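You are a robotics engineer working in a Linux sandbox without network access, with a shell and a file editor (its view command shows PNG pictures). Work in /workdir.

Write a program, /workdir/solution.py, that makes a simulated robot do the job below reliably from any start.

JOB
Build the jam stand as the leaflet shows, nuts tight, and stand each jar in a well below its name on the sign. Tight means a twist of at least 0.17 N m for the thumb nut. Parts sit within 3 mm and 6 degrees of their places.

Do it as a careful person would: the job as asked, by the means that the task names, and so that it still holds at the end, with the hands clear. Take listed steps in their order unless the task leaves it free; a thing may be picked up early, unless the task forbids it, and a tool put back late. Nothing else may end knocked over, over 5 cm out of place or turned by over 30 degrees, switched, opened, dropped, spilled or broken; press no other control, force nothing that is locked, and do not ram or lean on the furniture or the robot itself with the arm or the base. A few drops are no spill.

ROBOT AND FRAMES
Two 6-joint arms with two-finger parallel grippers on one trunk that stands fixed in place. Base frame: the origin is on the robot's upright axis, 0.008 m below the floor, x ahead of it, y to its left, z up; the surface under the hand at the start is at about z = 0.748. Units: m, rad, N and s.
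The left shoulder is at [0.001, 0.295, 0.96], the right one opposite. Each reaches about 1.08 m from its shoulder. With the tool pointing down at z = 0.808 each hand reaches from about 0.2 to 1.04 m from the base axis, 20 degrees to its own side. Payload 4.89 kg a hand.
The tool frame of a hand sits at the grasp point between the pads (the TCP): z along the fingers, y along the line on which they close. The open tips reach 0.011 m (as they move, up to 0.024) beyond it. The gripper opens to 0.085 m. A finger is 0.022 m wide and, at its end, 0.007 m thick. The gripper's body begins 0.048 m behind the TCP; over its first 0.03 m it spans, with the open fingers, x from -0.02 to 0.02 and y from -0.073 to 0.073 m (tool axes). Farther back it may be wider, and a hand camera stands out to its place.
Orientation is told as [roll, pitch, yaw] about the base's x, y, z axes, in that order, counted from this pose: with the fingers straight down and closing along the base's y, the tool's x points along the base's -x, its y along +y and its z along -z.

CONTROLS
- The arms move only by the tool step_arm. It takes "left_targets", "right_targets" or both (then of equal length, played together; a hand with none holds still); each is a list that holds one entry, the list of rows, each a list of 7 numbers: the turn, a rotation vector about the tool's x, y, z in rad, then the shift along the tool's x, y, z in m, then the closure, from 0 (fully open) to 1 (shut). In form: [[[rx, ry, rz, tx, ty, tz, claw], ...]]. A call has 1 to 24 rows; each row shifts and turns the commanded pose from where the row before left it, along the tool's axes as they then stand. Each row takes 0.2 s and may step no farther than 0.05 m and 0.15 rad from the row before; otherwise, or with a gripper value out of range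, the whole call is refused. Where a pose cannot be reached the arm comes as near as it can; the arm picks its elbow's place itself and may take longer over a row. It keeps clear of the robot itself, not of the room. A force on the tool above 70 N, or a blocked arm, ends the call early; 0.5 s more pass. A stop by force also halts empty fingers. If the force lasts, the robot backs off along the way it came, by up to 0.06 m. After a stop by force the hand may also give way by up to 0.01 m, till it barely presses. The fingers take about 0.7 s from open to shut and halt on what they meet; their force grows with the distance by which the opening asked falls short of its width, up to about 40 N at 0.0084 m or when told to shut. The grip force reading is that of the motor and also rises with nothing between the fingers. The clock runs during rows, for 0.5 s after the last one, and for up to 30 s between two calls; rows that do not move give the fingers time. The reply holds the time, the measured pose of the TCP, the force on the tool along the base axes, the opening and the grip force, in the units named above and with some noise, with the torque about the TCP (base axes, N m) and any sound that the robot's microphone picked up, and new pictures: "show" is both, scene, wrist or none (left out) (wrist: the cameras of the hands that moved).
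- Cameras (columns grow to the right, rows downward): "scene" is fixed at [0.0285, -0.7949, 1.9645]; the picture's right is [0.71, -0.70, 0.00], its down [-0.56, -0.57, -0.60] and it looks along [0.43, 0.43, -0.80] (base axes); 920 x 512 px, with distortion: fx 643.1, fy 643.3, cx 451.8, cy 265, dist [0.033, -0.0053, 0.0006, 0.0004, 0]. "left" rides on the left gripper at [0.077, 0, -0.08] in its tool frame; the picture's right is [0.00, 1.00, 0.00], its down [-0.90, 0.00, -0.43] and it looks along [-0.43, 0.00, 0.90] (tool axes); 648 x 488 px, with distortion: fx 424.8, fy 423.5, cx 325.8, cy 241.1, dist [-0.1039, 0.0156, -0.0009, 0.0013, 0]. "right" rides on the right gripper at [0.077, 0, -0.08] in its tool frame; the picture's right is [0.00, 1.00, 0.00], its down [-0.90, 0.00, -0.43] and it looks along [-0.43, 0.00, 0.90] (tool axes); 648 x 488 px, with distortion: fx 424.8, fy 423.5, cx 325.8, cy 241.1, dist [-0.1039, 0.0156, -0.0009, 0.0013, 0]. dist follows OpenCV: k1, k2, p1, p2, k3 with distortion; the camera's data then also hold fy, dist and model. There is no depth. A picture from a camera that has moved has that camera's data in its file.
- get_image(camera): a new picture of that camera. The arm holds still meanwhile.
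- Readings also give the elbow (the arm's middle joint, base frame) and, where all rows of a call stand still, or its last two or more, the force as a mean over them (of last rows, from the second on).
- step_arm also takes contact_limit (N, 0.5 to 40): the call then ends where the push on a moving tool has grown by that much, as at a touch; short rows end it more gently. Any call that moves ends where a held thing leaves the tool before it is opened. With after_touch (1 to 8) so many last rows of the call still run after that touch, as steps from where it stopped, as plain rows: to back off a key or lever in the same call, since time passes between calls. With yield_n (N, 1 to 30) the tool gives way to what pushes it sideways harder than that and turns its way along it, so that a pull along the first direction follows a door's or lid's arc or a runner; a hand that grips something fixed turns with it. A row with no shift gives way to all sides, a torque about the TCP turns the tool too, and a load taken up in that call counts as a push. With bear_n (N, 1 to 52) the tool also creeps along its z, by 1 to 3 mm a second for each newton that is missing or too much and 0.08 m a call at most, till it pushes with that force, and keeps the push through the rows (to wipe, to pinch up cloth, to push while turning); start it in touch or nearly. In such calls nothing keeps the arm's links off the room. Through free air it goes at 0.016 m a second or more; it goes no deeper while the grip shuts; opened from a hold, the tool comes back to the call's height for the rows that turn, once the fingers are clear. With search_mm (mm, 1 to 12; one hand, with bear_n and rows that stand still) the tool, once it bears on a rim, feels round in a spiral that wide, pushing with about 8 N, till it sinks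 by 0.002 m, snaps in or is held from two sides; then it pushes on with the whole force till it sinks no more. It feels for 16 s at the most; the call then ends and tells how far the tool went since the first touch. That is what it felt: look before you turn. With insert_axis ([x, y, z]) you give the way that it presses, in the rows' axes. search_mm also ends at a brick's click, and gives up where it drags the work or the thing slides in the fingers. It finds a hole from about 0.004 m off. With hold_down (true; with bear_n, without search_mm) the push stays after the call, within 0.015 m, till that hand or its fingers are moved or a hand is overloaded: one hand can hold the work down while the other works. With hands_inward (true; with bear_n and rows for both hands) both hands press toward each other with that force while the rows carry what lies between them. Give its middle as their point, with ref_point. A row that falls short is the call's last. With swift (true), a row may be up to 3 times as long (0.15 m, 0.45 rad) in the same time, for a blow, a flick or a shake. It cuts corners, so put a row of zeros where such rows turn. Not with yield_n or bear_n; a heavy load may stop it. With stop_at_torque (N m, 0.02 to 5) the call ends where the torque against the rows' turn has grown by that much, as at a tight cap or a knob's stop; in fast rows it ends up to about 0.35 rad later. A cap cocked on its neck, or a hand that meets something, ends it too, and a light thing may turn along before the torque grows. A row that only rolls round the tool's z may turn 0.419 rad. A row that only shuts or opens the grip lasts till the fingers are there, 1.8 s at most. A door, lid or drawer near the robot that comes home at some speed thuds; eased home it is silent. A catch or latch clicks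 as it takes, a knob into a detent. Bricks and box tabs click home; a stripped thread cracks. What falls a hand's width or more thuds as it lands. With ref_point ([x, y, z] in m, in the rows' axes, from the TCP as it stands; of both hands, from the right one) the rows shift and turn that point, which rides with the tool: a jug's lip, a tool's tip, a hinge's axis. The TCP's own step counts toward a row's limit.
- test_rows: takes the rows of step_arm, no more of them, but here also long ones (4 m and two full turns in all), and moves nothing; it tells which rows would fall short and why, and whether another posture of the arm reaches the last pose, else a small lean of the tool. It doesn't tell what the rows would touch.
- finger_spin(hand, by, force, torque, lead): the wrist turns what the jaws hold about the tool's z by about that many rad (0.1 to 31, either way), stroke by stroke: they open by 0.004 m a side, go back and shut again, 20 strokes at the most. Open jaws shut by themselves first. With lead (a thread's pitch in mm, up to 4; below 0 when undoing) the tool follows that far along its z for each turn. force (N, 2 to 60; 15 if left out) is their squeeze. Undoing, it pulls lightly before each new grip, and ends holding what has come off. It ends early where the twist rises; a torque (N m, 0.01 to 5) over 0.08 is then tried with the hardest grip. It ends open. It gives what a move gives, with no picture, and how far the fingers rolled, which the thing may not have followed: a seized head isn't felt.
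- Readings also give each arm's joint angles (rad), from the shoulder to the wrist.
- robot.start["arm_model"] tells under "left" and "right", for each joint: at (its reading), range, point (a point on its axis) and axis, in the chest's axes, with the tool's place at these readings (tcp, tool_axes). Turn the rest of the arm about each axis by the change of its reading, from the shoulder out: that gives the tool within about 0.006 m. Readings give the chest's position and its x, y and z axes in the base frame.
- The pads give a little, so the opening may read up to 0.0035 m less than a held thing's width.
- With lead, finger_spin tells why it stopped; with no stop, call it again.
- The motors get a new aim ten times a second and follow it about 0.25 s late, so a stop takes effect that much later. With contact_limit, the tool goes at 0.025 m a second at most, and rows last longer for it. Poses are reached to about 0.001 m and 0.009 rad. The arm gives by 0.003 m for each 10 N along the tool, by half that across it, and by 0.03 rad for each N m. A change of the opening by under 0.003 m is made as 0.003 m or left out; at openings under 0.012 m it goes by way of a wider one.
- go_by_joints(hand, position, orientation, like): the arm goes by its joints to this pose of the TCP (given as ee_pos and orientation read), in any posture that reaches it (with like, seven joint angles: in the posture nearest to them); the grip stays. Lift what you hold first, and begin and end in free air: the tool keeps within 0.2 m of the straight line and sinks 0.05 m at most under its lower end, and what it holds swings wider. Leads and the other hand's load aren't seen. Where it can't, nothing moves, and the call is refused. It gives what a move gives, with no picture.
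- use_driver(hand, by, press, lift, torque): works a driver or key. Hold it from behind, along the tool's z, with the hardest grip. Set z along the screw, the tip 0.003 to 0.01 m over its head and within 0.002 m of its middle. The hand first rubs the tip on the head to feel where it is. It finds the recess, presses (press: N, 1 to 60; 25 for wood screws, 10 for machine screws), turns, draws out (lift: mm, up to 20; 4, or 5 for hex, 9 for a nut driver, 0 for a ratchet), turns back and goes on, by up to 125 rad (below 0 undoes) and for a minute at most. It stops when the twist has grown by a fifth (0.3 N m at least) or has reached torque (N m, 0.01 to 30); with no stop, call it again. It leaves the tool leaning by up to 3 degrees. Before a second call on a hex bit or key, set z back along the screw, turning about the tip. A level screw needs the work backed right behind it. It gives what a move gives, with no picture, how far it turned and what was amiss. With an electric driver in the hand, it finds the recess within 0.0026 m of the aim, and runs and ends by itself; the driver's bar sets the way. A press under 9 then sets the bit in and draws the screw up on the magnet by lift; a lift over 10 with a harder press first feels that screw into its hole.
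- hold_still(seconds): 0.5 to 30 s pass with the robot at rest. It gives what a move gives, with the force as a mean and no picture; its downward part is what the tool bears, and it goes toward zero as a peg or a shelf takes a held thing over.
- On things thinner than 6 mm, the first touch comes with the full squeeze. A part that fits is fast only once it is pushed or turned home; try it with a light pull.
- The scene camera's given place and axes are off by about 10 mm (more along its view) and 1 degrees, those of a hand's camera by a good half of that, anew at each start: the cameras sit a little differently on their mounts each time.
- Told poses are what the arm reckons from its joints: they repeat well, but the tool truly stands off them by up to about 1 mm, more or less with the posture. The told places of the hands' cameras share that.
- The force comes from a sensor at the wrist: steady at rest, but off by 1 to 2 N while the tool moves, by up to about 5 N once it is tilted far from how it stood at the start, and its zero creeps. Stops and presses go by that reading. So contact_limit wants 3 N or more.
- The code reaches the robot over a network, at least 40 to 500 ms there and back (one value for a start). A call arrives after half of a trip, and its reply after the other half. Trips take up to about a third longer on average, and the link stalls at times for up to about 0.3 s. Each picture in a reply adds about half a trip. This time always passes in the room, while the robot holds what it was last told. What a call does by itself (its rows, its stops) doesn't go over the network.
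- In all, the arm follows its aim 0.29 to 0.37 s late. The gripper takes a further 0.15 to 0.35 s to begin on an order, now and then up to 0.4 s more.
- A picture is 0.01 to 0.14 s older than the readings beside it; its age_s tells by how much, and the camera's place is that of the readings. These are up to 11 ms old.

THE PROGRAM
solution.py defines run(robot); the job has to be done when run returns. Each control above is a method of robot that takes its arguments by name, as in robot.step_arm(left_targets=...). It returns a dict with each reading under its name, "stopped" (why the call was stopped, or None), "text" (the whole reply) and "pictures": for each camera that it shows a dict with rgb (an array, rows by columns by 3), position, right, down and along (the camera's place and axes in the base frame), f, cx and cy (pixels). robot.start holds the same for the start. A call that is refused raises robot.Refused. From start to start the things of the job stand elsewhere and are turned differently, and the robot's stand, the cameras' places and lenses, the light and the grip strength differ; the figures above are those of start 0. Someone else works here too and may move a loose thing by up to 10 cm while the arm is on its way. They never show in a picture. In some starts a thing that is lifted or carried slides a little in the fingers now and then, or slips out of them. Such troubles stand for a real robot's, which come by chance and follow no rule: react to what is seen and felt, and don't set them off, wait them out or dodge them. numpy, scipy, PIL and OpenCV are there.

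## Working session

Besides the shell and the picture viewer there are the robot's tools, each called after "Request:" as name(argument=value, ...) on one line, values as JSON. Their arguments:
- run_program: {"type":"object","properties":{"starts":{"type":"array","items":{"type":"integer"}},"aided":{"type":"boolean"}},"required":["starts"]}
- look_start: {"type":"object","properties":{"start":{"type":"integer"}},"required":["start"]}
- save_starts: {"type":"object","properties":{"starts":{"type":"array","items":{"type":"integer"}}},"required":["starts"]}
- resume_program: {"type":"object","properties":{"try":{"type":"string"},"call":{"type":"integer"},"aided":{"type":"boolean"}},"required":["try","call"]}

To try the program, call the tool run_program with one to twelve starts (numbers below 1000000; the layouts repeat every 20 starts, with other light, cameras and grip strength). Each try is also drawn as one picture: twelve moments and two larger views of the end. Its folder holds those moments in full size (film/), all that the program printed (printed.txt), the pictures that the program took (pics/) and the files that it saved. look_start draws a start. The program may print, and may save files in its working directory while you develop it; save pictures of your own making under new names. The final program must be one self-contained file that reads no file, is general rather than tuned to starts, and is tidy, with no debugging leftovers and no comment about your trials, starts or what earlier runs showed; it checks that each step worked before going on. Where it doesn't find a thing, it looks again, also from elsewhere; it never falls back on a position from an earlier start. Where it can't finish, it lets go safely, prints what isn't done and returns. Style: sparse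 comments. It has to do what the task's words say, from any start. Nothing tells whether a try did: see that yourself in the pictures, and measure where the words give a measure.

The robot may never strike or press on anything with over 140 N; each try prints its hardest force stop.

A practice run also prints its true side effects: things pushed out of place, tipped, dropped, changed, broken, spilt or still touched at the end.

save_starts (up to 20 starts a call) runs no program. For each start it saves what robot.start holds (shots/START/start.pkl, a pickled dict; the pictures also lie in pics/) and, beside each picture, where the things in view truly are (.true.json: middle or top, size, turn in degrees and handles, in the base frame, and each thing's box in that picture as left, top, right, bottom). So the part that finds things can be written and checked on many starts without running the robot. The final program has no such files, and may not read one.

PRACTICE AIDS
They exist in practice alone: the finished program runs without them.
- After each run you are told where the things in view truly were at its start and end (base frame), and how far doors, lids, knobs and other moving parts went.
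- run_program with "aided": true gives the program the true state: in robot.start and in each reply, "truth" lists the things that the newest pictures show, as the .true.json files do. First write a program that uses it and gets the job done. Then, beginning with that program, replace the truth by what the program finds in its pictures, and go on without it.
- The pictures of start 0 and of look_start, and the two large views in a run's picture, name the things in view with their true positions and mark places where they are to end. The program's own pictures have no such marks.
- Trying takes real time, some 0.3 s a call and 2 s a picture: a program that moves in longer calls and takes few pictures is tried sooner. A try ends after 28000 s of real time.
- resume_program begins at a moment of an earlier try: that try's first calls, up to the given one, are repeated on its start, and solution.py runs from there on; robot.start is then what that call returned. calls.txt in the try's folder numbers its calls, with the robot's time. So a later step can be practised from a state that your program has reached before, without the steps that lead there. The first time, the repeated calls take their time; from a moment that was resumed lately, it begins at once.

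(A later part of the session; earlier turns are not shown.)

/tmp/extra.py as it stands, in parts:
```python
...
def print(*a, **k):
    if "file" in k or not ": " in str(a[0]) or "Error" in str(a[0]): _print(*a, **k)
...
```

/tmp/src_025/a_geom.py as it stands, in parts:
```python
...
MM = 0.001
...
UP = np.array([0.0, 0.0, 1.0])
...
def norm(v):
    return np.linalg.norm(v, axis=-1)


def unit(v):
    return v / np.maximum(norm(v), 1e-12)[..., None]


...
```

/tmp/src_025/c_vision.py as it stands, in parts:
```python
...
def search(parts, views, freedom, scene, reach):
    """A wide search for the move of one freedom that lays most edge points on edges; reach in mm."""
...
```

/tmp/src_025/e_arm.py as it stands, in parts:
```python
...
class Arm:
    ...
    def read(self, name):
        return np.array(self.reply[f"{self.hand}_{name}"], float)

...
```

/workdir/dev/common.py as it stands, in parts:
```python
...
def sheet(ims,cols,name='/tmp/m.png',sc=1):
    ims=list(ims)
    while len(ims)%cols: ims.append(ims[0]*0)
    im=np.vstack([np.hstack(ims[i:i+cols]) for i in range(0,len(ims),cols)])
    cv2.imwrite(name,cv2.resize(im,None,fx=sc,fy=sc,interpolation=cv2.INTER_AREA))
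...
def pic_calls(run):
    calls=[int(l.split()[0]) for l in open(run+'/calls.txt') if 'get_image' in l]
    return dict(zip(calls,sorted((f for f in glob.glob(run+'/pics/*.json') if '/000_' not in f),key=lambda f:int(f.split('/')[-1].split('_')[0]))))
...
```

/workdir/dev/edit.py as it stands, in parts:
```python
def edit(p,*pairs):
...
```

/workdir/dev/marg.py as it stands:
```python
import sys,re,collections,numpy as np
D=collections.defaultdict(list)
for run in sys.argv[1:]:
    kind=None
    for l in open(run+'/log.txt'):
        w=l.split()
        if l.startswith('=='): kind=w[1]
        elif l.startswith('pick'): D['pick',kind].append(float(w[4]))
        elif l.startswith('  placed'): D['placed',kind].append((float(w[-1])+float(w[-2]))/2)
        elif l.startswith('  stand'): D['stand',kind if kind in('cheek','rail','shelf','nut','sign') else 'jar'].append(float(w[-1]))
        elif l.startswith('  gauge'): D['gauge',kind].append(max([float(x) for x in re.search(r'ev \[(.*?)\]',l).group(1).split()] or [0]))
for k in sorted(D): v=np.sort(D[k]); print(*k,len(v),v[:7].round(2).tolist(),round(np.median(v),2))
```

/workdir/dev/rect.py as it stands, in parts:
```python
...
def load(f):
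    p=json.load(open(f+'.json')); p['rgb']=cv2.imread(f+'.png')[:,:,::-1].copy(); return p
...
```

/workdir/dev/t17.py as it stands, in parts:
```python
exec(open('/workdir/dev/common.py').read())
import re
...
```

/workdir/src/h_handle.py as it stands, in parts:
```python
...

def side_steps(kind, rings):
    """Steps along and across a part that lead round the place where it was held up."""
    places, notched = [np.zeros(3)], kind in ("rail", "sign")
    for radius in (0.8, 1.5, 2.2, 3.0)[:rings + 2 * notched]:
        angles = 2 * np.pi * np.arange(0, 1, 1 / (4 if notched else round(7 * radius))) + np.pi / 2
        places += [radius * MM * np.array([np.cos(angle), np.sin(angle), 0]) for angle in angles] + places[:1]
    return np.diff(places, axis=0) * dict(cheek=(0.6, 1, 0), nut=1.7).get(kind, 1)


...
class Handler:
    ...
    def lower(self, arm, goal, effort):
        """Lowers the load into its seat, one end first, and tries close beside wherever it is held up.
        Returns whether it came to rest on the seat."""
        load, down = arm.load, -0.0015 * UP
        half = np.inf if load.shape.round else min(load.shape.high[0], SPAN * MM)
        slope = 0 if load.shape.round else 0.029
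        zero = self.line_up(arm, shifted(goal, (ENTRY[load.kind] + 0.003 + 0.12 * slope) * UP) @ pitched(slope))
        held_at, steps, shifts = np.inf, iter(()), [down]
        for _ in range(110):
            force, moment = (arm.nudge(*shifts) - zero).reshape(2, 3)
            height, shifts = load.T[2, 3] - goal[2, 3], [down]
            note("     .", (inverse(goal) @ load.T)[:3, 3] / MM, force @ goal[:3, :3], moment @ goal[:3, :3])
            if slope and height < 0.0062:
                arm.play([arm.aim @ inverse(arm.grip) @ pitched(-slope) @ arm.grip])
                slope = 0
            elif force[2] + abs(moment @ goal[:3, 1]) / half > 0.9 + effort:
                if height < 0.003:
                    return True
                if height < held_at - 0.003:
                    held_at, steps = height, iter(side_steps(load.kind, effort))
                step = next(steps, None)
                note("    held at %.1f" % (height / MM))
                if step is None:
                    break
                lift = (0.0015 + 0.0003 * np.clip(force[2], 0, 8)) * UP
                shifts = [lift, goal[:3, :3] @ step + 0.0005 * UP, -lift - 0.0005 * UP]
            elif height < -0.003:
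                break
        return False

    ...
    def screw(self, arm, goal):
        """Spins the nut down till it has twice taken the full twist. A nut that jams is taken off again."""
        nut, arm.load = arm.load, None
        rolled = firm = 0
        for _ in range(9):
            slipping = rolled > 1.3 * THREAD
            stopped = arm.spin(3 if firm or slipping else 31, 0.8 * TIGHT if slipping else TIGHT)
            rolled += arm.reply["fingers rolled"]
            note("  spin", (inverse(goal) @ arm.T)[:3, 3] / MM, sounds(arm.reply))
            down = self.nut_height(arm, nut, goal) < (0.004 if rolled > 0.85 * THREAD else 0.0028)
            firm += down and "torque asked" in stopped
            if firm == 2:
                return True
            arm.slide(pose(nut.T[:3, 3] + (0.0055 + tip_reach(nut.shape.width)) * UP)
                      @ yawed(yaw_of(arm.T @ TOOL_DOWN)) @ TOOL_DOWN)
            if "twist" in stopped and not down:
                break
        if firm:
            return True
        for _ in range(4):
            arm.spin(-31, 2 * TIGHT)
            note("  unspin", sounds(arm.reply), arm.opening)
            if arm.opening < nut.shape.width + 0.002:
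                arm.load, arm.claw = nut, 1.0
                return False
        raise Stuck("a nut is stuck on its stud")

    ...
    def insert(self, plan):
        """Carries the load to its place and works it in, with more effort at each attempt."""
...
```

```bash
cd /workdir && python dev/dl.py runs/025_* | cut -c1-400; python dev/marg.py runs/025_* | awk '{print}' | cut -c1-60; grep -h "  check" runs/025_*/log.txt | grep jar | awk '{print $5, $6, $7}' | sort -n | head -5; grep -v "^     \.\|stand \[\|held at" runs/025_start101/log.txt | grep -B3 -A5 "^!!" | cut -c1-150; ls runs/025_start101/film
```

```text
### runs/025_start101 
lowshe@204 (she r1) !shelf or something beside it was in the fi F230[0.84 0.03 0.756 up1.0 ev0.9] (she r1)
### runs/025_start108 
### runs/025_start110 
### runs/025_start112 
### runs/025_start114 
### runs/025_start117 
upprignut@430 (nut l10) !nut slipped out of the fingers F458[0.62 0.46 0.749 up1.0 ev1.0] (nut l10)
### runs/025_start118 
lowstrjar@684 (str r2) !strawberry was not between the fingers F710[0.65 -0.42 0.760 up1.0 ev1.0] (str r3)
### runs/025_start119 
gauge apricot 17 [0.77, 0.78, 0.81, 0.84, 0.85, 0.87, 0.88] 
gauge blackberry 16 [0.79, 0.8, 0.81, 0.82, 0.82, 0.82, 0.85
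gauge cheek 19 [0.93, 0.93, 0.94, 0.94, 0.94, 0.95, 0.95] 0.
gauge gooseberry 16 [0.81, 0.81, 0.81, 0.82, 0.84, 0.85, 0.8
gauge nut 32 [0.79, 0.8, 0.8, 0.82, 0.84, 0.85, 0.85] 0.9
gauge rail 8 [0.69, 0.92, 0.92, 0.93, 0.94, 0.94, 0.94] 0.94
gauge shelf 16 [0.8, 0.81, 0.88, 0.89, 0.89, 0.9, 0.91] 0.92
gauge sign 8 [0.85, 0.91, 0.94, 0.95, 0.95, 0.98, 0.98] 0.95
gauge strawberry 16 [0.8, 0.83, 0.83, 0.83, 0.84, 0.85, 0.85
pick apricot 16 [0.88, 0.9, 0.9, 0.92, 0.92, 0.92, 0.94] 0.9
pick blackberry 16 [0.94, 0.94, 0.96, 0.96, 0.96, 0.98, 0.98
pick cheek 16 [0.94, 0.95, 0.96, 0.96, 1.0, 1.0, 1.0] 1.0
pick gooseberry 16 [0.83, 0.92, 0.94, 0.94, 0.94, 0.94, 0.96
pick nut 37 [0.95, 0.97, 0.97, 0.97, 0.97, 0.97, 0.97] 1.0
pick rail 8 [0.91, 0.92, 0.98, 0.98, 0.98, 1.0, 1.0] 0.98
pick shelf 17 [0.91, 0.93, 0.97, 0.99, 1.0, 1.0, 1.0] 1.0
pick sign 8 [0.71, 0.96, 0.98, 1.0, 1.0, 1.0, 1.0] 1.0
pick strawberry 17 [0.85, 0.88, 0.92, 0.94, 0.94, 0.96, 0.96
placed apricot 16 [0.91, 0.94, 0.94, 0.96, 0.96, 0.96, 0.97]
placed blackberry 16 [0.92, 0.93, 0.96, 0.97, 0.97, 0.97, 0.
placed cheek 16 [0.9, 0.93, 0.96, 0.96, 0.97, 0.97, 0.97] 0.
placed gooseberry 16 [0.93, 0.95, 0.95, 0.95, 0.96, 0.97, 0.
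placed rail 8 [0.97, 0.98, 0.98, 0.98, 0.99, 0.99, 0.99] 0.9
placed shelf 16 [0.94, 0.94, 0.94, 0.95, 0.95, 0.96, 0.97] 0
placed sign 8 [0.98, 0.99, 0.99, 0.99, 0.99, 1.0, 1.0] 0.99
placed strawberry 16 [0.94, 0.94, 0.95, 0.96, 0.96, 0.96, 0.
stand cheek 19 [0.8, 0.84, 0.85, 0.89, 0.89, 0.89, 0.9] 0.91
stand jar 73 [0.8, 0.83, 0.84, 0.84, 0.85, 0.85, 0.86] 0.93
stand nut 32 [0.83, 0.86, 0.86, 0.86, 0.88, 0.89, 0.89] 0.91
stand rail 8 [0.8, 0.86, 0.89, 0.89, 0.91, 0.91, 0.92] 0.9
stand shelf 16 [0.86, 0.89, 0.9, 0.9, 0.91, 0.91, 0.91] 0.91
stand sign 8 [0.84, 0.92, 0.93, 0.93, 0.94, 0.95, 0.95] 0.94
0.78 [0.96 1.24]
0.87 [0.91 1.27]
0.87 [0.98 1.27]
0.9 [0.97 1.27]
0.9 [0.99 1.27]
-- lower shelf call 204 cpu 40
== shelf right cost 0.6 tilt 0 [ 0.    0.   21.11]  t 429.4
pick shelf right evidence 1.00 [ 0.54 -0.21 -0.09]
!! lower shelf the shelf or something beside it was in the fingers' way
  found 230 shelf [0.84, 0.031, 0.756] [ 0. -0.  1.] 0.94
-- lower shelf 230 call 230 cpu 53
== shelf right cost 0.6 tilt 0 [ 0.    0.   21.11]  t 480.5
pick shelf right evidence 1.00 [ 0.44  0.52 -0.13]
  closed 0.058 [ 0.6  -0.6   0.3   0.05  0.09 -0.01] 21.6
00_0s.png
01_54s.png
02_142s.png
03_225s.png
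04_353s.png
05_548s.png
06_849s.png
07_1184s.png
08_1470s.png
09_1949s.png
10_2457s.png
11_3011s.png
```

```bash
cd /workdir && cat > dev/ends.py <<'E'
exec(open('/workdir/dev/common.py').read())
ims=[]
for run in sys.argv[1:]:
    f=list(pic_calls(run).values())[-2]; im=cv2.imread(f[:-4]+'png')[::-1,::-1][90:400,60:590].copy()
    cv2.putText(im,run.split('start')[-1],(5,30),0,1,(0,0,255),2); ims.append(im)
sheet(ims,3 if len(ims)<10 else 4,sc=0.75 if len(ims)<10 else 0.62)
E
python dev/ends.py runs/025_*
```

```text
(no output)
```

View /tmp/m.png

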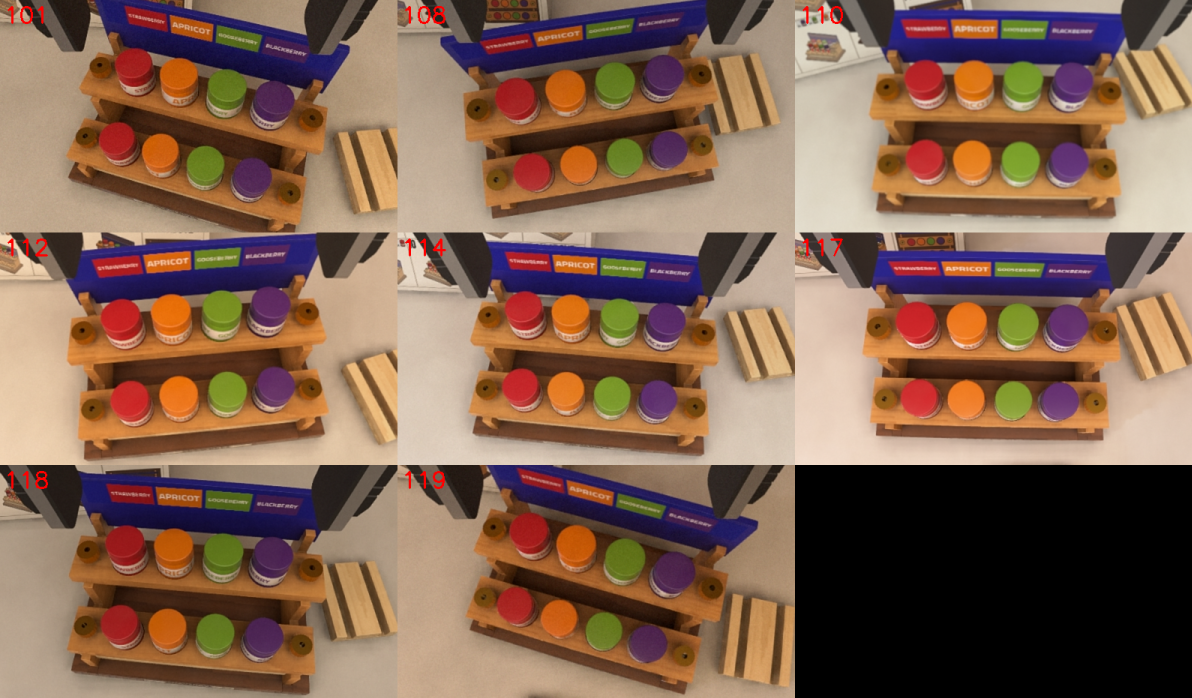

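```bash
cd /workdir && cat dev/ins.py | head -30; python dev/ins.py cheek runs/025_* runs/023_* | cut -c1-200; cat > dev/nuts.py <<'E'
import sys,re
for run in sys.argv[1:]:
    out=[]
    for l in open(run+'/log.txt'):
        if l.startswith('--') and 'nut call' in l: out.append('|')
        elif l.startswith('  spin'): out.append('%.0f%s'%(float(re.search(r'rolled: ([-\d.]+)',l).group(1)),'T' if 'torque asked' in l else 't' if 'twist' in l else 's' if 'stopped' in l else ''))
        elif l.startswith('  unspin'): out.append('UN')
    print(run[5:],*out)
E
python dev/nuts.py runs/025_* runs/023_*
```

```text
import sys,re
for run in sys.argv[2:]:
    out=[]; on=False; prev=None
    for l in open(run+'/log.txt'):
        if l.startswith('=='):
            on=l.split()[1] in sys.argv[1]
            if on: out.append('['+l.split()[1][:4])
        if not on: continue
        if l.startswith('  gauge'): out.append('|'); last=None
        if l.startswith('     .'): prev=[float(x) for x in re.findall(r'-?\d+\.?\d*(?:e[-+]\d+)?',l[7:])]
        if l.startswith('    held'):
            s='a' if prev[7]<0 else 'b'
            if last and last[0]==s and abs(last[1]-prev[2])<1.5: out[-1]+='.'
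            else: out.append('%s%.1f'%(s,prev[2])); last=(s,prev[2])
    print(run[5:],' '.join(out))
025_start101 [chee | b7.7.... b5.5.. | [chee |
025_start108 [chee | a14.1 [chee |
025_start110 [chee | [chee | b9.0.... b5.0 a4.8... b4.8 a4.7 b4.7 | b8.5... b5.0 a4.9... b4.5 a4.5 b4.5... a4.1. b4.1... a3.9. |
025_start112 [chee | [chee | a4.3
025_start114 [chee | [chee |
025_start117 [chee | [chee |
025_start118 [chee | a13.5 [chee |
025_start119 [chee | [chee | b7.7
023_start100 [chee | [chee |
023_start83 [chee | b14.5 a13.7 [chee |
023_start84 [chee | [chee |
023_start85 [chee | [chee | b8.3 a3.5..
023_start86 [chee | [chee |
023_start87 [chee | a14.7. [chee |
023_start93 [chee | a5.3 a3.3.. [chee | a13.1...
023_start96 [chee | [chee | a17.8. a16.2
025_start101 | 18 16 7T 3 3 3 0T | 18 16 10 6T 3 1T | 18 16 10 14 0T 0T | 18 16 8 12 0T 3 0T
025_start108 | 18 16 4T 0T | 18 16 8T 0T | 18 16 4T 0T | 18 16 4T 1T
025_start110 | 18 16 8T 3 3 2s 0T | 18 16 10 15 1T 1T | 18 16 10 14 0T 0T | 18 16 7T 3 3 3 0T
025_start112 | 18 16 4T 0T | 18 16 4T 0T | 18 16 4T 0T | 18 16 4T 0T
025_start114 | 18 16 4T 0T | 18 16 4T 3 0T | 18 16 4T 0T | 18 16 5T 0T
025_start117 | 18 16 13 5s 0T 0T | 18 16 13 4s 1T 3 0T | 18 16 14 17 3 3 3 0T 2T | 18 16 13 13T 0T
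025_start118 | 18 16 4T 0T | 18 16 4T 0T | 18 16 4T 0T | 18 16 4T 0T
025_start119 | 18 16 4T 0T | 18 16 4T 0T | 18 16 4T 0T | 18 16 4T 0T
023_start100 | 18 16 11 10 0T 0T | 18 16 8T 3 2T | 18 16 13
023_start83 | 18 16 8T 3 3 3 0T | 18 16 15T 3 0T | 18 16 16 0T 0T | 18 16 10T 3 3 0T
023_start84 | 18 16 4T 0T | 18 16 4T 3 0T | 18 16 7T 0T | 18 16 4T 0T
023_start85 | 18 16 4T 0T | 18 16 4T 0T | 18 16 4T 0T | 18 16 4T 0T
023_start86 | 18 16 4T 0T | 18 16 4T 0T | 18 16 4T 0T | 18 16 3T 0T
023_start87 | 18 16 4T 0T | 18 16 4T 0T | 18 16 4T 0T | 18 16 4T 0T
023_start93 | 18 16 4T 0T | 18 16 4T 0T | 18 16 4T 0T | 18 16 4T 0T
023_start96 | 18 16 4T 3 0T | 18 16 4T 0T | 18 16 4T 0T | 18 16 10T 3 0T
```

```bash
cd /workdir && sed -n '/^-- right cheek/,/^-- rail/p' runs/025_start110/log.txt | grep -v "held at" | cut -c1-120 | sed -n '2,36p'; echo ...; sed -n '/^-- right cheek/,/^-- rail/p' runs/025_start110/log.txt | grep -v "held at" | cut -c1-120 | tail -19;  sed -n '/^-- left cheek/,/^-- right/p' runs/025_start101/log.txt | grep -v "held at" | cut -c1-120 | sed -n '2p;6p;13,28p'
```

```text
== cheek right cost 0.8 tilt -16 [14.31  0.   90.48]  t 171.6
pick cheek right evidence 1.00 [0.43 0.23 0.05]
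  closed 0.012 [-0.1  -0.2   0.7  -0.11 -0.05 -0.03] 23.0
  stand [-2.02 -0.01] 0.9085
  gauge 3 slid [-0.94 -1.1   0.76] [-0.45  0.17 -0.02] ev [0.95] 1.00
     . [ 0.21 -0.12 16.95] [ 0.1  -0.27 -0.23] [0.02 0.02 0.02]
     . [-0.59  0.27 15.25] [ 0.5  -0.26  0.17] [0.02 0.08 0.02]
     . [-0.39 -0.03 13.35] [-0.4  -0.37 -0.03] [-0.02 -0.04 -0.01]
     . [-0.29 -0.03 12.25] [ 0.3  -0.36 -0.13] [-0.01  0.01 -0.01]
     . [-0.29  0.07 10.85] [ 0.1   0.23 -0.33] [-0.11  0.   -0.03]
     . [ 0.02 -0.22  9.15] [ 0.7  -0.16  0.77] [-0.01  0.01 -0.01]
     . [-0.06 -0.12  8.99] [ 3.31 -0.74  3.07] [0.01 0.09 0.01]
     . [0.03 0.05 8.79] [ 3.11 -0.94  3.77] [-0.06  0.17 -0.07]
     . [-0.64  0.05  9.32] [ 2.81 -1.15  3.67] [-0.06  0.16 -0.06]
     . [-1.15  0.27  8.1 ] [ 1.41 -0.76  2.47] [ 0.01  0.17 -0.  ]
     . [-0.45 -0.43  7.7 ] [1.2  0.04 1.17] [ 0.    0.16 -0.  ]
     . [-0.26 -0.42  7.69] [ 0.7  -0.16  0.57] [0.02 0.09 0.01]
     . [-0.25 -0.12  6.  ] [ 1.2  -0.46  1.97] [0.04 0.16 0.02]
     . [ 0.09 -0.35  4.99] [ 0.7  -0.06  2.57] [ 0.01  0.2  -0.01]
     . [-0.66  0.21  4.84] [ 0.21 -1.97  1.47] [-0.02 -0.07 -0.06]
     . [-0.66  0.01  4.84] [-1.09 -1.27  2.77] [-0.03 -0.03 -0.03]
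     . [-0.76 -0.17  4.83] [-0.5  -0.47  1.77] [ 0.   -0.05 -0.02]
     . [ 0.15 -1.    4.83] [0.8  0.24 1.07] [ 0.03 -0.23 -0.01]
     . [ 0.45 -0.56  4.83] [ 0.3  -0.46  0.97] [ 0.02 -0.02 -0.01]
     . [ 0.55 -0.46  4.83] [ 0.3  -0.26  4.37] [0.01 0.08 0.01]
     . [-0.16  0.2   4.74] [ 0.11 -1.47  4.57] [-0.09 -0.1  -0.05]
     . [-0.36  0.08  4.73] [-0.09 -1.17  4.97] [ 0.05  0.14 -0.03]
  stand [-0.69  0.11] 0.9007
  gauge 3 slid [-5.13  0.12  1.86] [-0.04  4.17 -0.03] ev [0.45 0.96] 1.00
     . [-0.47  0.45 17.18] [0.17 0.17 0.23] [-0.01  0.03 -0.01]
     . [-0.87 -0.35 15.48] [-0.03  0.07  0.03] [-0.02 -0.01 -0.01]
     . [-0.57 -0.55 14.28] [-0.33 -0.14  0.03] [ 0.01 -0.04  0.  ]
     . [-0.67 -0.45 12.58] [-0.13  0.17  0.23] [-0.03 -0.02 -0.03]
     . [-0.67 -0.25 11.28] [-0.04  0.27  0.03] [-0.04 -0.01 -0.02]
     . [-0.47 -0.45  9.98] [-0.03  0.07 -0.17] [-0.02 -0.01 -0.01]
...
     . [-0.35 -0.29  3.92] [0.56 0.47 3.33] [-0.06 -0.17 -0.03]
  stand [-0.35  0.1 ] 0.8929
  gauge 3 slid [-4.96  0.13  2.29] [-0.06  4.19  0.02] ev [0.5  0.94] 1.00
     . [-0.06  0.06 17.98] [ 0.03  0.27 -0.03] [-0.03  0.01 -0.02]
     . [-0.06 -0.04 16.78] [0.23 0.17 0.07] [-0.03  0.05 -0.03]
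     . [-0.46  0.36 14.68] [0.43 0.07 0.27] [-0.01  0.07 -0.01]
     . [-0.46  0.06 13.28] [ 0.13 -0.23  0.27] [-0.    0.03  0.  ]
     . [-0.16  0.06 11.88] [0.53 0.17 0.07] [-0.03  0.08 -0.01]
     . [-0.16 -0.14 10.08] [ 0.43  0.27 -0.13] [-0.03  0.03 -0.02]
     . [ 0.04 -0.04  8.68] [0.03 0.17 0.07] [-0.02 -0.   -0.01]
     . [0.14 0.16 7.48] [-0.17  0.37 -0.13] [-0.05 -0.04 -0.03]
     . [0.14 0.06 5.68] [-0.17  0.17 -0.13] [-0.04 -0.02 -0.03]
     . [ 0.11 -0.02  3.94] [ 0.23  0.17 -0.23] [-0.07  0.01 -0.08]
     . [0.21 0.28 2.64] [ 0.23  0.17 -0.13] [-0.07  0.04 -0.07]
     . [0.31 0.14 1.24] [0.23 0.27 0.17] [-0.06  0.05 -0.06]
     . [ 0.21  0.02 -0.06] [-0.27  0.36  1.87] [-0.07  0.14 -0.05]
     . [ 0.38 -0.02 -0.18] [-0.07  0.07  5.57] [-0.06  0.11 -0.04]
  placed [ 0.77  0.24 -0.01] ev 1.00 1.00
-- rail call 206 cpu 38
== cheek right cost 0.9 tilt -16 [14.31  0.   90.48]  t 127.7
  gauge 3 slid [-0.47 -1.16  0.8 ] [-0.41 -0.21 -0.1 ] ev [0.95] 0.84
     . [ 0.27 -0.05  7.74] [ 2.84 -0.27  3.17] [0.07 0.13 0.01]
     . [-0.18  0.61  7.96] [ 2.87 -0.77  3.47] [-0.03  0.15  0.02]
     . [-1.05  0.37  7.36] [ 1.44 -0.85  2.17] [-0.04  0.13 -0.02]
     . [-0.96 -0.17  7.26] [0.44 0.53 1.67] [-0.04  0.1  -0.03]
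     . [-0.87 -0.14  7.06] [1.76 0.27 1.97] [-0.02  0.25 -0.01]
     . [-0.88 -0.19  6.92] [ 0.14 -0.27  0.47] [0.03 0.05 0.01]
     . [-0.24  0.24  6.16] [ 1.41 -0.34  1.27] [-0.01  0.17  0.02]
     . [-0.04 -0.15  5.46] [ 0.6  -0.04  3.37] [-0.02  0.17  0.  ]
     . [0.28 0.52 5.31] [ 1.41 -0.76  3.47] [-0.1   0.17 -0.07]
     . [-0.32  0.38  5.11] [0.45 0.12 3.57] [-0.05  0.17  0.  ]
  stand [ 0.14 -0.78] 0.8048
  gauge 3 slid [-4.67  0.32  1.86] [-0.06  3.85 -0.08] ev [0.57 0.99] 0.84
     . [-0.35 -0.22 16.59] [-0.19  0.19  0.47] [-0.03 -0.01 -0.01]
     . [-0.19 -0.07 15.09] [-0.52 -0.11  0.47] [ 0.01 -0.05  0.  ]
     . [-0.16 -0.17 13.69] [-0.89  0.1   0.17] [-0.03 -0.12 -0.01]
     . [-0.3  -0.41 11.79] [-0.35 -0.37 -0.63] [ 0.04 -0.09  0.02]
```

```bash
cd /workdir && cat > /tmp/q4.py <<'E'
import sys,re,numpy as np
np.set_printoptions(suppress=True,precision=1,linewidth=200)
rows=[]
for run in sys.argv[1:]:
    holds=[]; last=99
    for l in open(run+'/log.txt'):
        if l.startswith('=='): kind=l.split()[1]
        if l.startswith('  gauge') or l.startswith('  placed'):
            for h in holds: rows.append((kind if kind in('cheek','rail','shelf','sign') else 'jar',run[5:],h,prev[:2]-h[:2] if 'placed' in l else None))
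            holds=[]; last=99
        if l.startswith('     .'): prev=np.array([float(x) for x in re.findall(r'-?\d+\.?\d*(?:e[-+]\d+)?',l[7:])])
        if l.startswith('    held') and kind!='nut' and prev[2]<last-3: holds.append(prev); last=prev[2]
for k in ('cheek','rail','shelf','sign','jar'):
    R=[r for r in rows if r[0]==k]; print(k,len(R))
    for r in R:
        if np.hypot(*r[2][3:5])>1.2: print('   ',r[1],'h %.1f'%r[2][2],r[2][3:6],r[3])
E
python /tmp/q4.py runs/02[2345]_*
```

```text
cheek 21
    022_start76 h 8.4 [2.  0.7 3.2] None
    023_start85 h 8.3 [ 2.8 -0.1  2.6] [-0.5  0.7]
    023_start85 h 3.5 [ 2.9 -1.3  1.3] [-0.7 -0.1]
    023_start93 h 5.3 [ 2.8 -1.   1. ] [-0.6 -0.7]
    024_start19 h 15.1 [-1.3 -0.   3.6] None
    025_start101 h 7.7 [ 2.8 -0.3  3.2] None
    025_start110 h 9.0 [ 3.3 -0.7  3.1] None
    025_start110 h 8.5 [ 3.7 -0.   3.7] None
    025_start110 h 5.0 [2.2 0.5 3. ] None
    025_start112 h 4.3 [2.1 0.3 0.5] [0.1 0.7]
rail 30
    023_start100 h 8.5 [1.  0.8 2.7] [0.6 1.1]
shelf 20
sign 30
    023_start84 h 9.6 [1.8 0.1 2. ] [0.2 0.6]
    023_start87 h 17.2 [-1.4  0.5  3.1] [-1.6 -0.6]
    024_start10 h 18.0 [-0.9  1.2  2. ] None
    024_start14 h 10.9 [ 1.4 -1.7  3.7] [ 0.8 -0.4]
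    025_start101 h 8.8 [ 1.6 -0.4  1.2] [1.4 0.1]
    025_start112 h 11.8 [ 2.4 -0.8  2. ] [-0.1 -1.7]
    025_start112 h 8.2 [2.3 1.2 0.4] [ 0.2 -0.6]
    025_start117 h 8.6 [ 1.4 -0.6  1.8] [ 1.5 -0.1]
jar 1
```

```bash
cd /workdir && python - <<'E'
from dev.edit import edit
edit('src/h_handle.py',('''def side_steps(kind, rings):
    """Steps along and across a part that lead round the place where it was held up."""
    places, notched = [np.zeros(3)], kind in ("rail", "sign")
''','''def side_steps(kind, rings, push=UP):
    """Steps along and across a part that lead round where it was held up, after giving way to a sideways push."""
    places, notched = [np.zeros(3)], kind in ("rail", "sign")
    if norm(push[:2]) > 1.5:
        places.insert(0, -1.1 * MM * unit(push * (1, 1, 0)))
'''),('iter(side_steps(load.kind, effort))','iter(side_steps(load.kind, effort, force @ goal[:3, :3]))'),
('''        for _ in range(9):
            slipping''','''        for _ in range(14):
            slipping'''))
E
(echo 'MAX_DROPS=1; QUICK_NUTS=0; DROP=dict.fromkeys(JAMS,0.5); SKIP=("nut",)'; cat dev/drops.py) > /tmp/extra.py && python build.py extra=/tmp/extra.py
```

```text
2307 lines
```

Request:
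run_program(starts=[110,101,4,17,2,15])

```text
start 110: the program ran to its end; ended at 1875 s after 829 calls; force stops 0; side effects: none; picture: runs/026_start110/film.png
truly, at the start (base frame, m): stand plinth middle [0.819, 0.174, 0.754], turned -90.0 degrees; stepped cheek middle [0.948, -0.116, 0.816], turned -75.0 degrees; stepped cheek middle [0.934, -0.064, 0.816], turned -75.0 degrees; cross rail middle [0.612, 0.154, 0.762], turned -79.0 degrees; jam sign middle [0.652, 0.161, 0.791], turned -79.0 degrees; jar shelf middle [0.716, 0.4, 0.751], turned 6.0 degrees; jar shelf middle [0.738, 0.48, 0.751], turned 6.0 degrees; gooseberry jar middle [0.648, -0.104, 0.768], turned -175.0 degrees; apricot jar middle [0.705, -0.18, 0.768], turned -80.0 degrees; strawberry jar middle [0.678, -0.254, 0.768], turned 167.0 degrees; blackberry jar middle [0.645, -0.035, 0.768], turned -14.0 degrees; blackberry jar middle [0.829, -0.277, 0.768], turned 100.0 degrees; strawberry jar middle [0.729, -0.074, 0.768], turned 121.0 degrees; apricot jar middle [0.985, -0.198, 0.768], turned -102.0 degrees; gooseberry jar middle [0.904, -0.313, 0.768], turned -85.0 degrees; thumb nut middle [0.641, 0.596, 0.752], turned 58.0 degrees
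truly, at the end (base frame, m): stand plinth middle [0.819, 0.174, 0.754], turned -90.0 degrees; stepped cheek middle [0.818, 0.043, 0.819], turned -91.0 degrees; stepped cheek middle [0.821, 0.303, 0.819], turned -91.0 degrees; cross rail middle [0.743, 0.174, 0.788], turned -91.0 degrees; jam sign middle [0.895, 0.173, 0.902], turned -90.0 degrees; jar shelf middle [0.765, 0.175, 0.809], turned -91.0 degrees; jar shelf middle [0.84, 0.173, 0.859], turned -90.0 degrees; gooseberry jar middle [0.84, 0.146, 0.882], turned 152.0 degrees; apricot jar middle [0.84, 0.2, 0.882], turned -105.0 degrees; strawberry jar middle [0.766, 0.255, 0.832], turned 150.0 degrees; blackberry jar middle [0.84, 0.093, 0.882], turned -21.0 degrees; blackberry jar middle [0.763, 0.094, 0.832], turned 127.0 degrees; strawberry jar middle [0.841, 0.253, 0.882], turned 152.0 degrees; apricot jar middle [0.765, 0.202, 0.832], turned -73.0 degrees; gooseberry jar middle [0.765, 0.147, 0.832], turned -23.0 degrees; thumb nut middle [0.641, 0.596, 0.752], turned 58.0 degrees
The stand is built and stocked.

start 101: the program ran to its end; ended at 10554 s after 5157 calls; force stops 0; side effects: none; picture: runs/026_start101/film.png
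truly, at the start (base frame, m): stand plinth middle [0.822, -0.193, 0.759], turned -105.0 degrees; stepped cheek middle [0.792, -0.49, 0.821], turned -84.0 degrees; stepped cheek middle [0.786, -0.437, 0.821], turned -84.0 degrees; cross rail middle [0.597, -0.135, 0.767], turned -108.0 degrees; jam sign middle [0.635, -0.147, 0.796], turned -108.0 degrees; jar shelf middle [0.794, 0.058, 0.756], turned -8.0 degrees; jar shelf middle [0.806, 0.143, 0.756], turned -6.0 degrees; gooseberry jar middle [0.564, -0.405, 0.773], turned -100.0 degrees; apricot jar middle [0.575, -0.615, 0.773], turned 117.0 degrees; strawberry jar middle [0.554, -0.533, 0.773], turned 30.0 degrees; blackberry jar middle [0.638, -0.339, 0.773], turned -10.0 degrees; blackberry jar middle [0.644, -0.452, 0.773], turned -79.0 degrees; strawberry jar middle [0.734, -0.695, 0.773], turned 51.0 degrees; apricot jar middle [0.732, -0.608, 0.773], turned -6.0 degrees; gooseberry jar middle [0.967, -0.585, 0.773], turned 41.0 degrees; thumb nut middle [0.607, 0.082, 0.757], turned -130.0 degrees
truly, at the end (base frame, m): stand plinth middle [0.822, -0.193, 0.759], turned -105.0 degrees; stepped cheek middle [0.787, -0.318, 0.824], turned -105.0 degrees; stepped cheek middle [0.856, -0.067, 0.824], turned -105.0 degrees; cross rail middle [0.749, -0.172, 0.793], turned -105.0 degrees; jam sign middle [0.895, -0.212, 0.907], turned -105.0 degrees; jar shelf middle [0.769, -0.179, 0.814], turned 75.0 degrees; jar shelf middle [0.842, -0.198, 0.864], turned 74.0 degrees; gooseberry jar middle [0.735, -0.018, 0.77], turned 54.0 degrees; apricot jar middle [0.575, -0.615, 0.773], turned 117.0 degrees; strawberry jar middle [0.863, -0.12, 0.887], turned -176.0 degrees; blackberry jar middle [0.82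, -0.275, 0.887], turned 103.0 degrees; blackberry jar middle [0.713, -0.11, 0.77], turned 74.0 degrees; strawberry jar middle [0.734, -0.695, 0.773], turned 51.0 degrees; apricot jar middle [0.849, -0.172, 0.887], turned 40.0 degrees; gooseberry jar middle [0.967, -0.585, 0.773], turned 41.0 degrees; thumb nut middle [0.922, 0.196, 0.757], turned -49.0 degrees

start 4: the program ran to its end; ended at 2457 s after 947 calls; force stops 0; side effects: none; picture: runs/026_start4/film.png
truly, at the start (base frame, m): stand plinth middle [0.837, 0.158, 0.752], turned 80.0 degrees; stepped cheek middle [0.81, -0.155, 0.815], turned -75.0 degrees; stepped cheek middle [0.797, -0.103, 0.815], turned -75.0 degrees; cross rail middle [0.625, 0.138, 0.76], turned -84.0 degrees; jam sign middle [0.665, 0.143, 0.79], turned -84.0 degrees; jar shelf middle [0.783, 0.387, 0.749], turned 7.0 degrees; jar shelf middle [0.812, 0.629, 0.749], turned -109.0 degrees; gooseberry jar middle [0.678, -0.053, 0.766], turned -88.0 degrees; apricot jar middle [0.783, -0.364, 0.766], turned 38.0 degrees; strawberry jar middle [0.655, -0.27, 0.766], turned 122.0 degrees; blackberry jar middle [0.598, 0.025, 0.766], turned -88.0 degrees; blackberry jar middle [0.607, -0.134, 0.766], turned 42.0 degrees; strawberry jar middle [1.037, -0.051, 0.766], turned 107.0 degrees; apricot jar middle [0.799, -0.273, 0.766], turned -137.0 degrees; gooseberry jar middle [0.951, -0.256, 0.766], turned 169.0 degrees; thumb nut middle [0.657, 0.582, 0.75], turned -65.0 degrees
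truly, at the end (base frame, m): stand plinth middle [0.837, 0.158, 0.752], turned 80.0 degrees; stepped cheek middle [0.814, 0.03, 0.818], turned 80.0 degrees; stepped cheek middle [0.859, 0.286, 0.818], turned 80.0 degrees; jam sign middle [0.762, 0.17, 0.901], turned 80.0 degrees; jar shelf middle [0.891, 0.148, 0.807], turned 80.0 degrees; jar shelf middle [0.816, 0.161, 0.857], turned -100.0 degrees; gooseberry jar middle [0.821, 0.187, 0.88], turned -72.0 degrees; apricot jar middle [0.887, 0.122, 0.83], turned -23.0 degrees; strawberry jar middle [0.802, 0.081, 0.88], turned 157.0 degrees; blackberry jar middle [0.829, 0.24, 0.88], turned 71.0 degrees; blackberry jar middle [0.905, 0.228, 0.83], turned -166.0 degrees; strawberry jar middle [0.877, 0.069, 0.83], turned -173.0 degrees; apricot jar middle [0.811, 0.133, 0.88], turned -60.0 degrees; gooseberry jar middle [0.896, 0.175, 0.83], turned -101.0 degrees; thumb nut middle [0.657, 0.582, 0.75], turned -65.0 degrees; thumb nut middle [0.578, 0.508, 0.75], turned -141.0 degrees
The stand is built and stocked.

start 17: the program ran to its end; ended at 1887 s after 738 calls; force stops 0; side effects: none; picture: runs/026_start17/film.png
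truly, at the start (base frame, m): stand plinth middle [0.702, 0.089, 0.742], turned -91.0 degrees; stepped cheek middle [0.765, -0.2, 0.805], turned -73.0 degrees; stepped cheek middle [0.75, -0.148, 0.805], turned -73.0 degrees; cross rail middle [0.502, 0.032, 0.75], turned -88.0 degrees; jam sign middle [0.542, 0.034, 0.78], turned -88.0 degrees; jar shelf middle [0.611, 0.299, 0.739], turned 1.0 degrees; jar shelf middle [0.51, 0.521, 0.739], turned 100.0 degrees; gooseberry jar middle [0.43, 0.015, 0.756], turned 163.0 degrees; apricot jar middle [0.707, -0.283, 0.756], turned -13.0 degrees; strawberry jar middle [0.487, -0.309, 0.756], turned -52.0 degrees; blackberry jar middle [0.432, -0.225, 0.756], turned -173.0 degrees; blackberry jar middle [0.49, -0.39, 0.756], turned 59.0 degrees; strawberry jar middle [0.558, -0.259, 0.756], turned 170.0 degrees; apricot jar middle [0.615, -0.365, 0.756], turned 97.0 degrees; gooseberry jar middle [0.839, -0.381, 0.756], turned 174.0 degrees; thumb nut middle [0.647, 0.466, 0.74], turned 78.0 degrees
truly, at the end (base frame, m): stand plinth middle [0.702, 0.089, 0.742], turned -91.0 degrees; stepped cheek middle [0.699, -0.041, 0.808], turned -91.0 degrees; stepped cheek middle [0.706, 0.219, 0.808], turned -91.0 degrees; cross rail middle [0.627, 0.091, 0.776], turned -92.0 degrees; jam sign middle [0.778, 0.087, 0.891], turned -91.0 degrees; jar shelf middle [0.724, 0.088, 0.847], turned 88.0 degrees; jar shelf middle [0.648, 0.09, 0.797], turned -92.0 degrees; gooseberry jar middle [0.724, 0.06, 0.87], turned -161.0 degrees; apricot jar middle [0.726, 0.115, 0.87], turned -59.0 degrees; strawberry jar middle [0.651, 0.171, 0.82], turned -24.0 degrees; blackberry jar middle [0.722, 0.007, 0.87], turned -114.0 degrees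; blackberry jar middle [0.645, 0.009, 0.82], turned -172.0 degrees; strawberry jar middle [0.727, 0.169, 0.87], turned 169.0 degrees; apricot jar middle [0.649, 0.117, 0.82], turned 156.0 degrees; gooseberry jar middle [0.647, 0.064, 0.82], turned -131.0 degrees; thumb nut middle [0.742, 0.474, 0.74], turned -108.0 degrees
The stand is built and stocked.

start 2: the program ran to its end; ended at 1681 s after 714 calls; force stops 0; side effects: none; picture: runs/026_start2/film.png
truly, at the start (base frame, m): stand plinth middle [0.852, -0.008, 0.753], turned -91.0 degrees; stepped cheek middle [0.883, -0.302, 0.816], turned -87.0 degrees; stepped cheek middle [0.88, -0.248, 0.816], turned -87.0 degrees; cross rail middle [0.639, -0.016, 0.761], turned -81.0 degrees; jam sign middle [0.678, -0.01, 0.791], turned -81.0 degrees; jar shelf middle [0.766, 0.205, 0.75], turned 1.0 degrees; jar shelf middle [0.874, 0.315, 0.75], turned -5.0 degrees; gooseberry jar middle [0.874, -0.396, 0.767], turned -119.0 degrees; apricot jar middle [0.669, -0.26, 0.767], turned 169.0 degrees; strawberry jar middle [0.802, -0.412, 0.767], turned 91.0 degrees; blackberry jar middle [0.75, -0.247, 0.767], turned 9.0 degrees; blackberry jar middle [0.823, -0.527, 0.767], turned -45.0 degrees; strawberry jar middle [0.706, -0.427, 0.767], turned -105.0 degrees; apricot jar middle [1.065, -0.374, 0.767], turned -155.0 degrees; gooseberry jar middle [1.113, -0.296, 0.767], turned 31.0 degrees; thumb nut middle [0.999, 0.224, 0.751], turned -24.0 degrees
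truly, at the end (base frame, m): stand plinth middle [0.852, -0.008, 0.753], turned -91.0 degrees; stepped cheek middle [0.85, -0.138, 0.819], turned -91.0 degrees; stepped cheek middle [0.854, 0.123, 0.819], turned -91.0 degrees; cross rail middle [0.776, -0.007, 0.787], turned -91.0 degrees; jam sign middle [0.928, -0.009, 0.902], turned -91.0 degrees; jar shelf middle [0.873, -0.008, 0.858], turned 89.0 degrees; jar shelf middle [0.797, -0.006, 0.808], turned -91.0 degrees; gooseberry jar middle [0.873, -0.035, 0.881], turned -50.0 degrees; apricot jar middle [0.874, 0.019, 0.881], turned -162.0 degrees; strawberry jar middle [0.875, 0.073, 0.881], turned 92.0 degrees; blackberry jar middle [0.872, -0.088, 0.881], turned 129.0 degrees; blackberry jar middle [0.796, -0.086, 0.831], turned 28.0 degrees; strawberry jar middle [0.799, 0.076, 0.831], turned -19.0 degrees; apricot jar middle [0.798, 0.022, 0.831], turned 139.0 degrees; gooseberry jar middle [0.797, -0.032, 0.831], turned 17.0 degrees; thumb nut middle [0.999, 0.224, 0.751], turned -24.0 degrees
The stand is built and stocked.

start 15: the program ran to its end; ended at 1628 s after 733 calls; force stops 0; side effects: none; picture: runs/026_start15/film.png
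truly, at the start (base frame, m): stand plinth middle [0.775, -0.063, 0.752], turned -89.0 degrees; stepped cheek middle [0.762, -0.346, 0.814], turned -90.0 degrees; stepped cheek middle [0.762, -0.292, 0.814], turned -90.0 degrees; cross rail middle [0.557, -0.031, 0.759], turned -82.0 degrees; jam sign middle [0.596, -0.026, 0.789], turned -82.0 degrees; jar shelf middle [0.714, 0.183, 0.748], turned -5.0 degrees; jar shelf middle [0.751, 0.265, 0.748], turned -2.0 degrees; gooseberry jar middle [0.537, -0.211, 0.765], turned 85.0 degrees; apricot jar middle [0.632, -0.402, 0.765], turned 143.0 degrees; strawberry jar middle [0.676, -0.483, 0.765], turned -95.0 degrees; blackberry jar middle [0.606, -0.262, 0.765], turned 92.0 degrees; blackberry jar middle [0.507, -0.529, 0.765], turned -93.0 degrees; strawberry jar middle [0.524, -0.332, 0.765], turned -18.0 degrees; apricot jar middle [0.748, -0.425, 0.765], turned -173.0 degrees; gooseberry jar middle [0.899, -0.456, 0.765], turned 104.0 degrees; thumb nut middle [0.531, 0.244, 0.749], turned 121.0 degrees
truly, at the end (base frame, m): stand plinth middle [0.776, -0.063, 0.752], turned -89.0 degrees; stepped cheek middle [0.778, -0.192, 0.817], turned -89.0 degrees; stepped cheek middle [0.774, 0.067, 0.817], turned -89.0 degrees; cross rail middle [0.7, -0.064, 0.785], turned -89.0 degrees; jam sign middle [0.852, -0.061, 0.9], turned -89.0 degrees; jar shelf middle [0.721, -0.063, 0.806], turned -89.0 degrees; jar shelf middle [0.797, -0.062, 0.856], turned -89.0 degrees; gooseberry jar middle [0.797, -0.089, 0.879], turned -24.0 degrees; apricot jar middle [0.796, -0.036, 0.879], turned 151.0 degrees; strawberry jar middle [0.72, 0.019, 0.829], turned -23.0 degrees; blackberry jar middle [0.798, -0.142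, 0.879], turned 107.0 degrees; blackberry jar middle [0.723, -0.143, 0.829], turned -4.0 degrees; strawberry jar middle [0.816, 0.004, 0.885], turned 69.0 degrees; apricot jar middle [0.721, -0.035, 0.829], turned -137.0 degrees; gooseberry jar middle [0.721, -0.09, 0.829], turned -178.0 degrees; thumb nut middle [0.896, 0.153, 0.749], turned -133.0 degrees
```

```bash
cd /workdir && ls runs | tail -20 && wc -l src/*.py && python dev/dl.py runs/026_start15 | cut -c1-200 | head -60
```

```text
024_start1
024_start10
024_start100
024_start14
024_start19
024_start8
025_start101
025_start108
025_start110
025_start112
025_start114
025_start117
025_start118
025_start119
026_start101
026_start110
026_start15
026_start17
026_start2
026_start4
    88 src/a_geom.py
   200 src/b_shapes.py
    94 src/bb_body.py
   298 src/c_vision.py
   214 src/d_find.py
   192 src/dd_fallen.py
   129 src/e_arm.py
   275 src/f_room.py
   230 src/g_plan.py
   263 src/h_handle.py
   197 src/j_job.py
  2180 total
### runs/026_start15 
uppgoojar@368 (goo l3) D12/35 !left arm was stopped on its way !gooseberry slipped out of the fingers F399[0.55 -0.29 0.763 up0.0 ev0.8] (goo r34R) (goo l6) 
uppaprjar@444 (apr l3) D40/43 
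uppstrjar@466 (str l3) D41/46 F498[0.72 0.01 0.830 up-0.2 ev0.9] (str r21) D8/30 F527[0.73 0.03 0.832 up-0.3 ev0.9] (str r26) D0/29 F556[0.73 0.03 0.831 up-0.3 ev0.9] (str r48R) D1/30 F585[0.73 0.02 0
lowaprjar@595 (apr r1) D18/47 !right arm was stopped on its way 
lowstrjar@662 (str r2) D62/65 
uppstrjar@724 !unseen GIVEN UP 
uppstrjar@728 !unseen GIVEN UP
```

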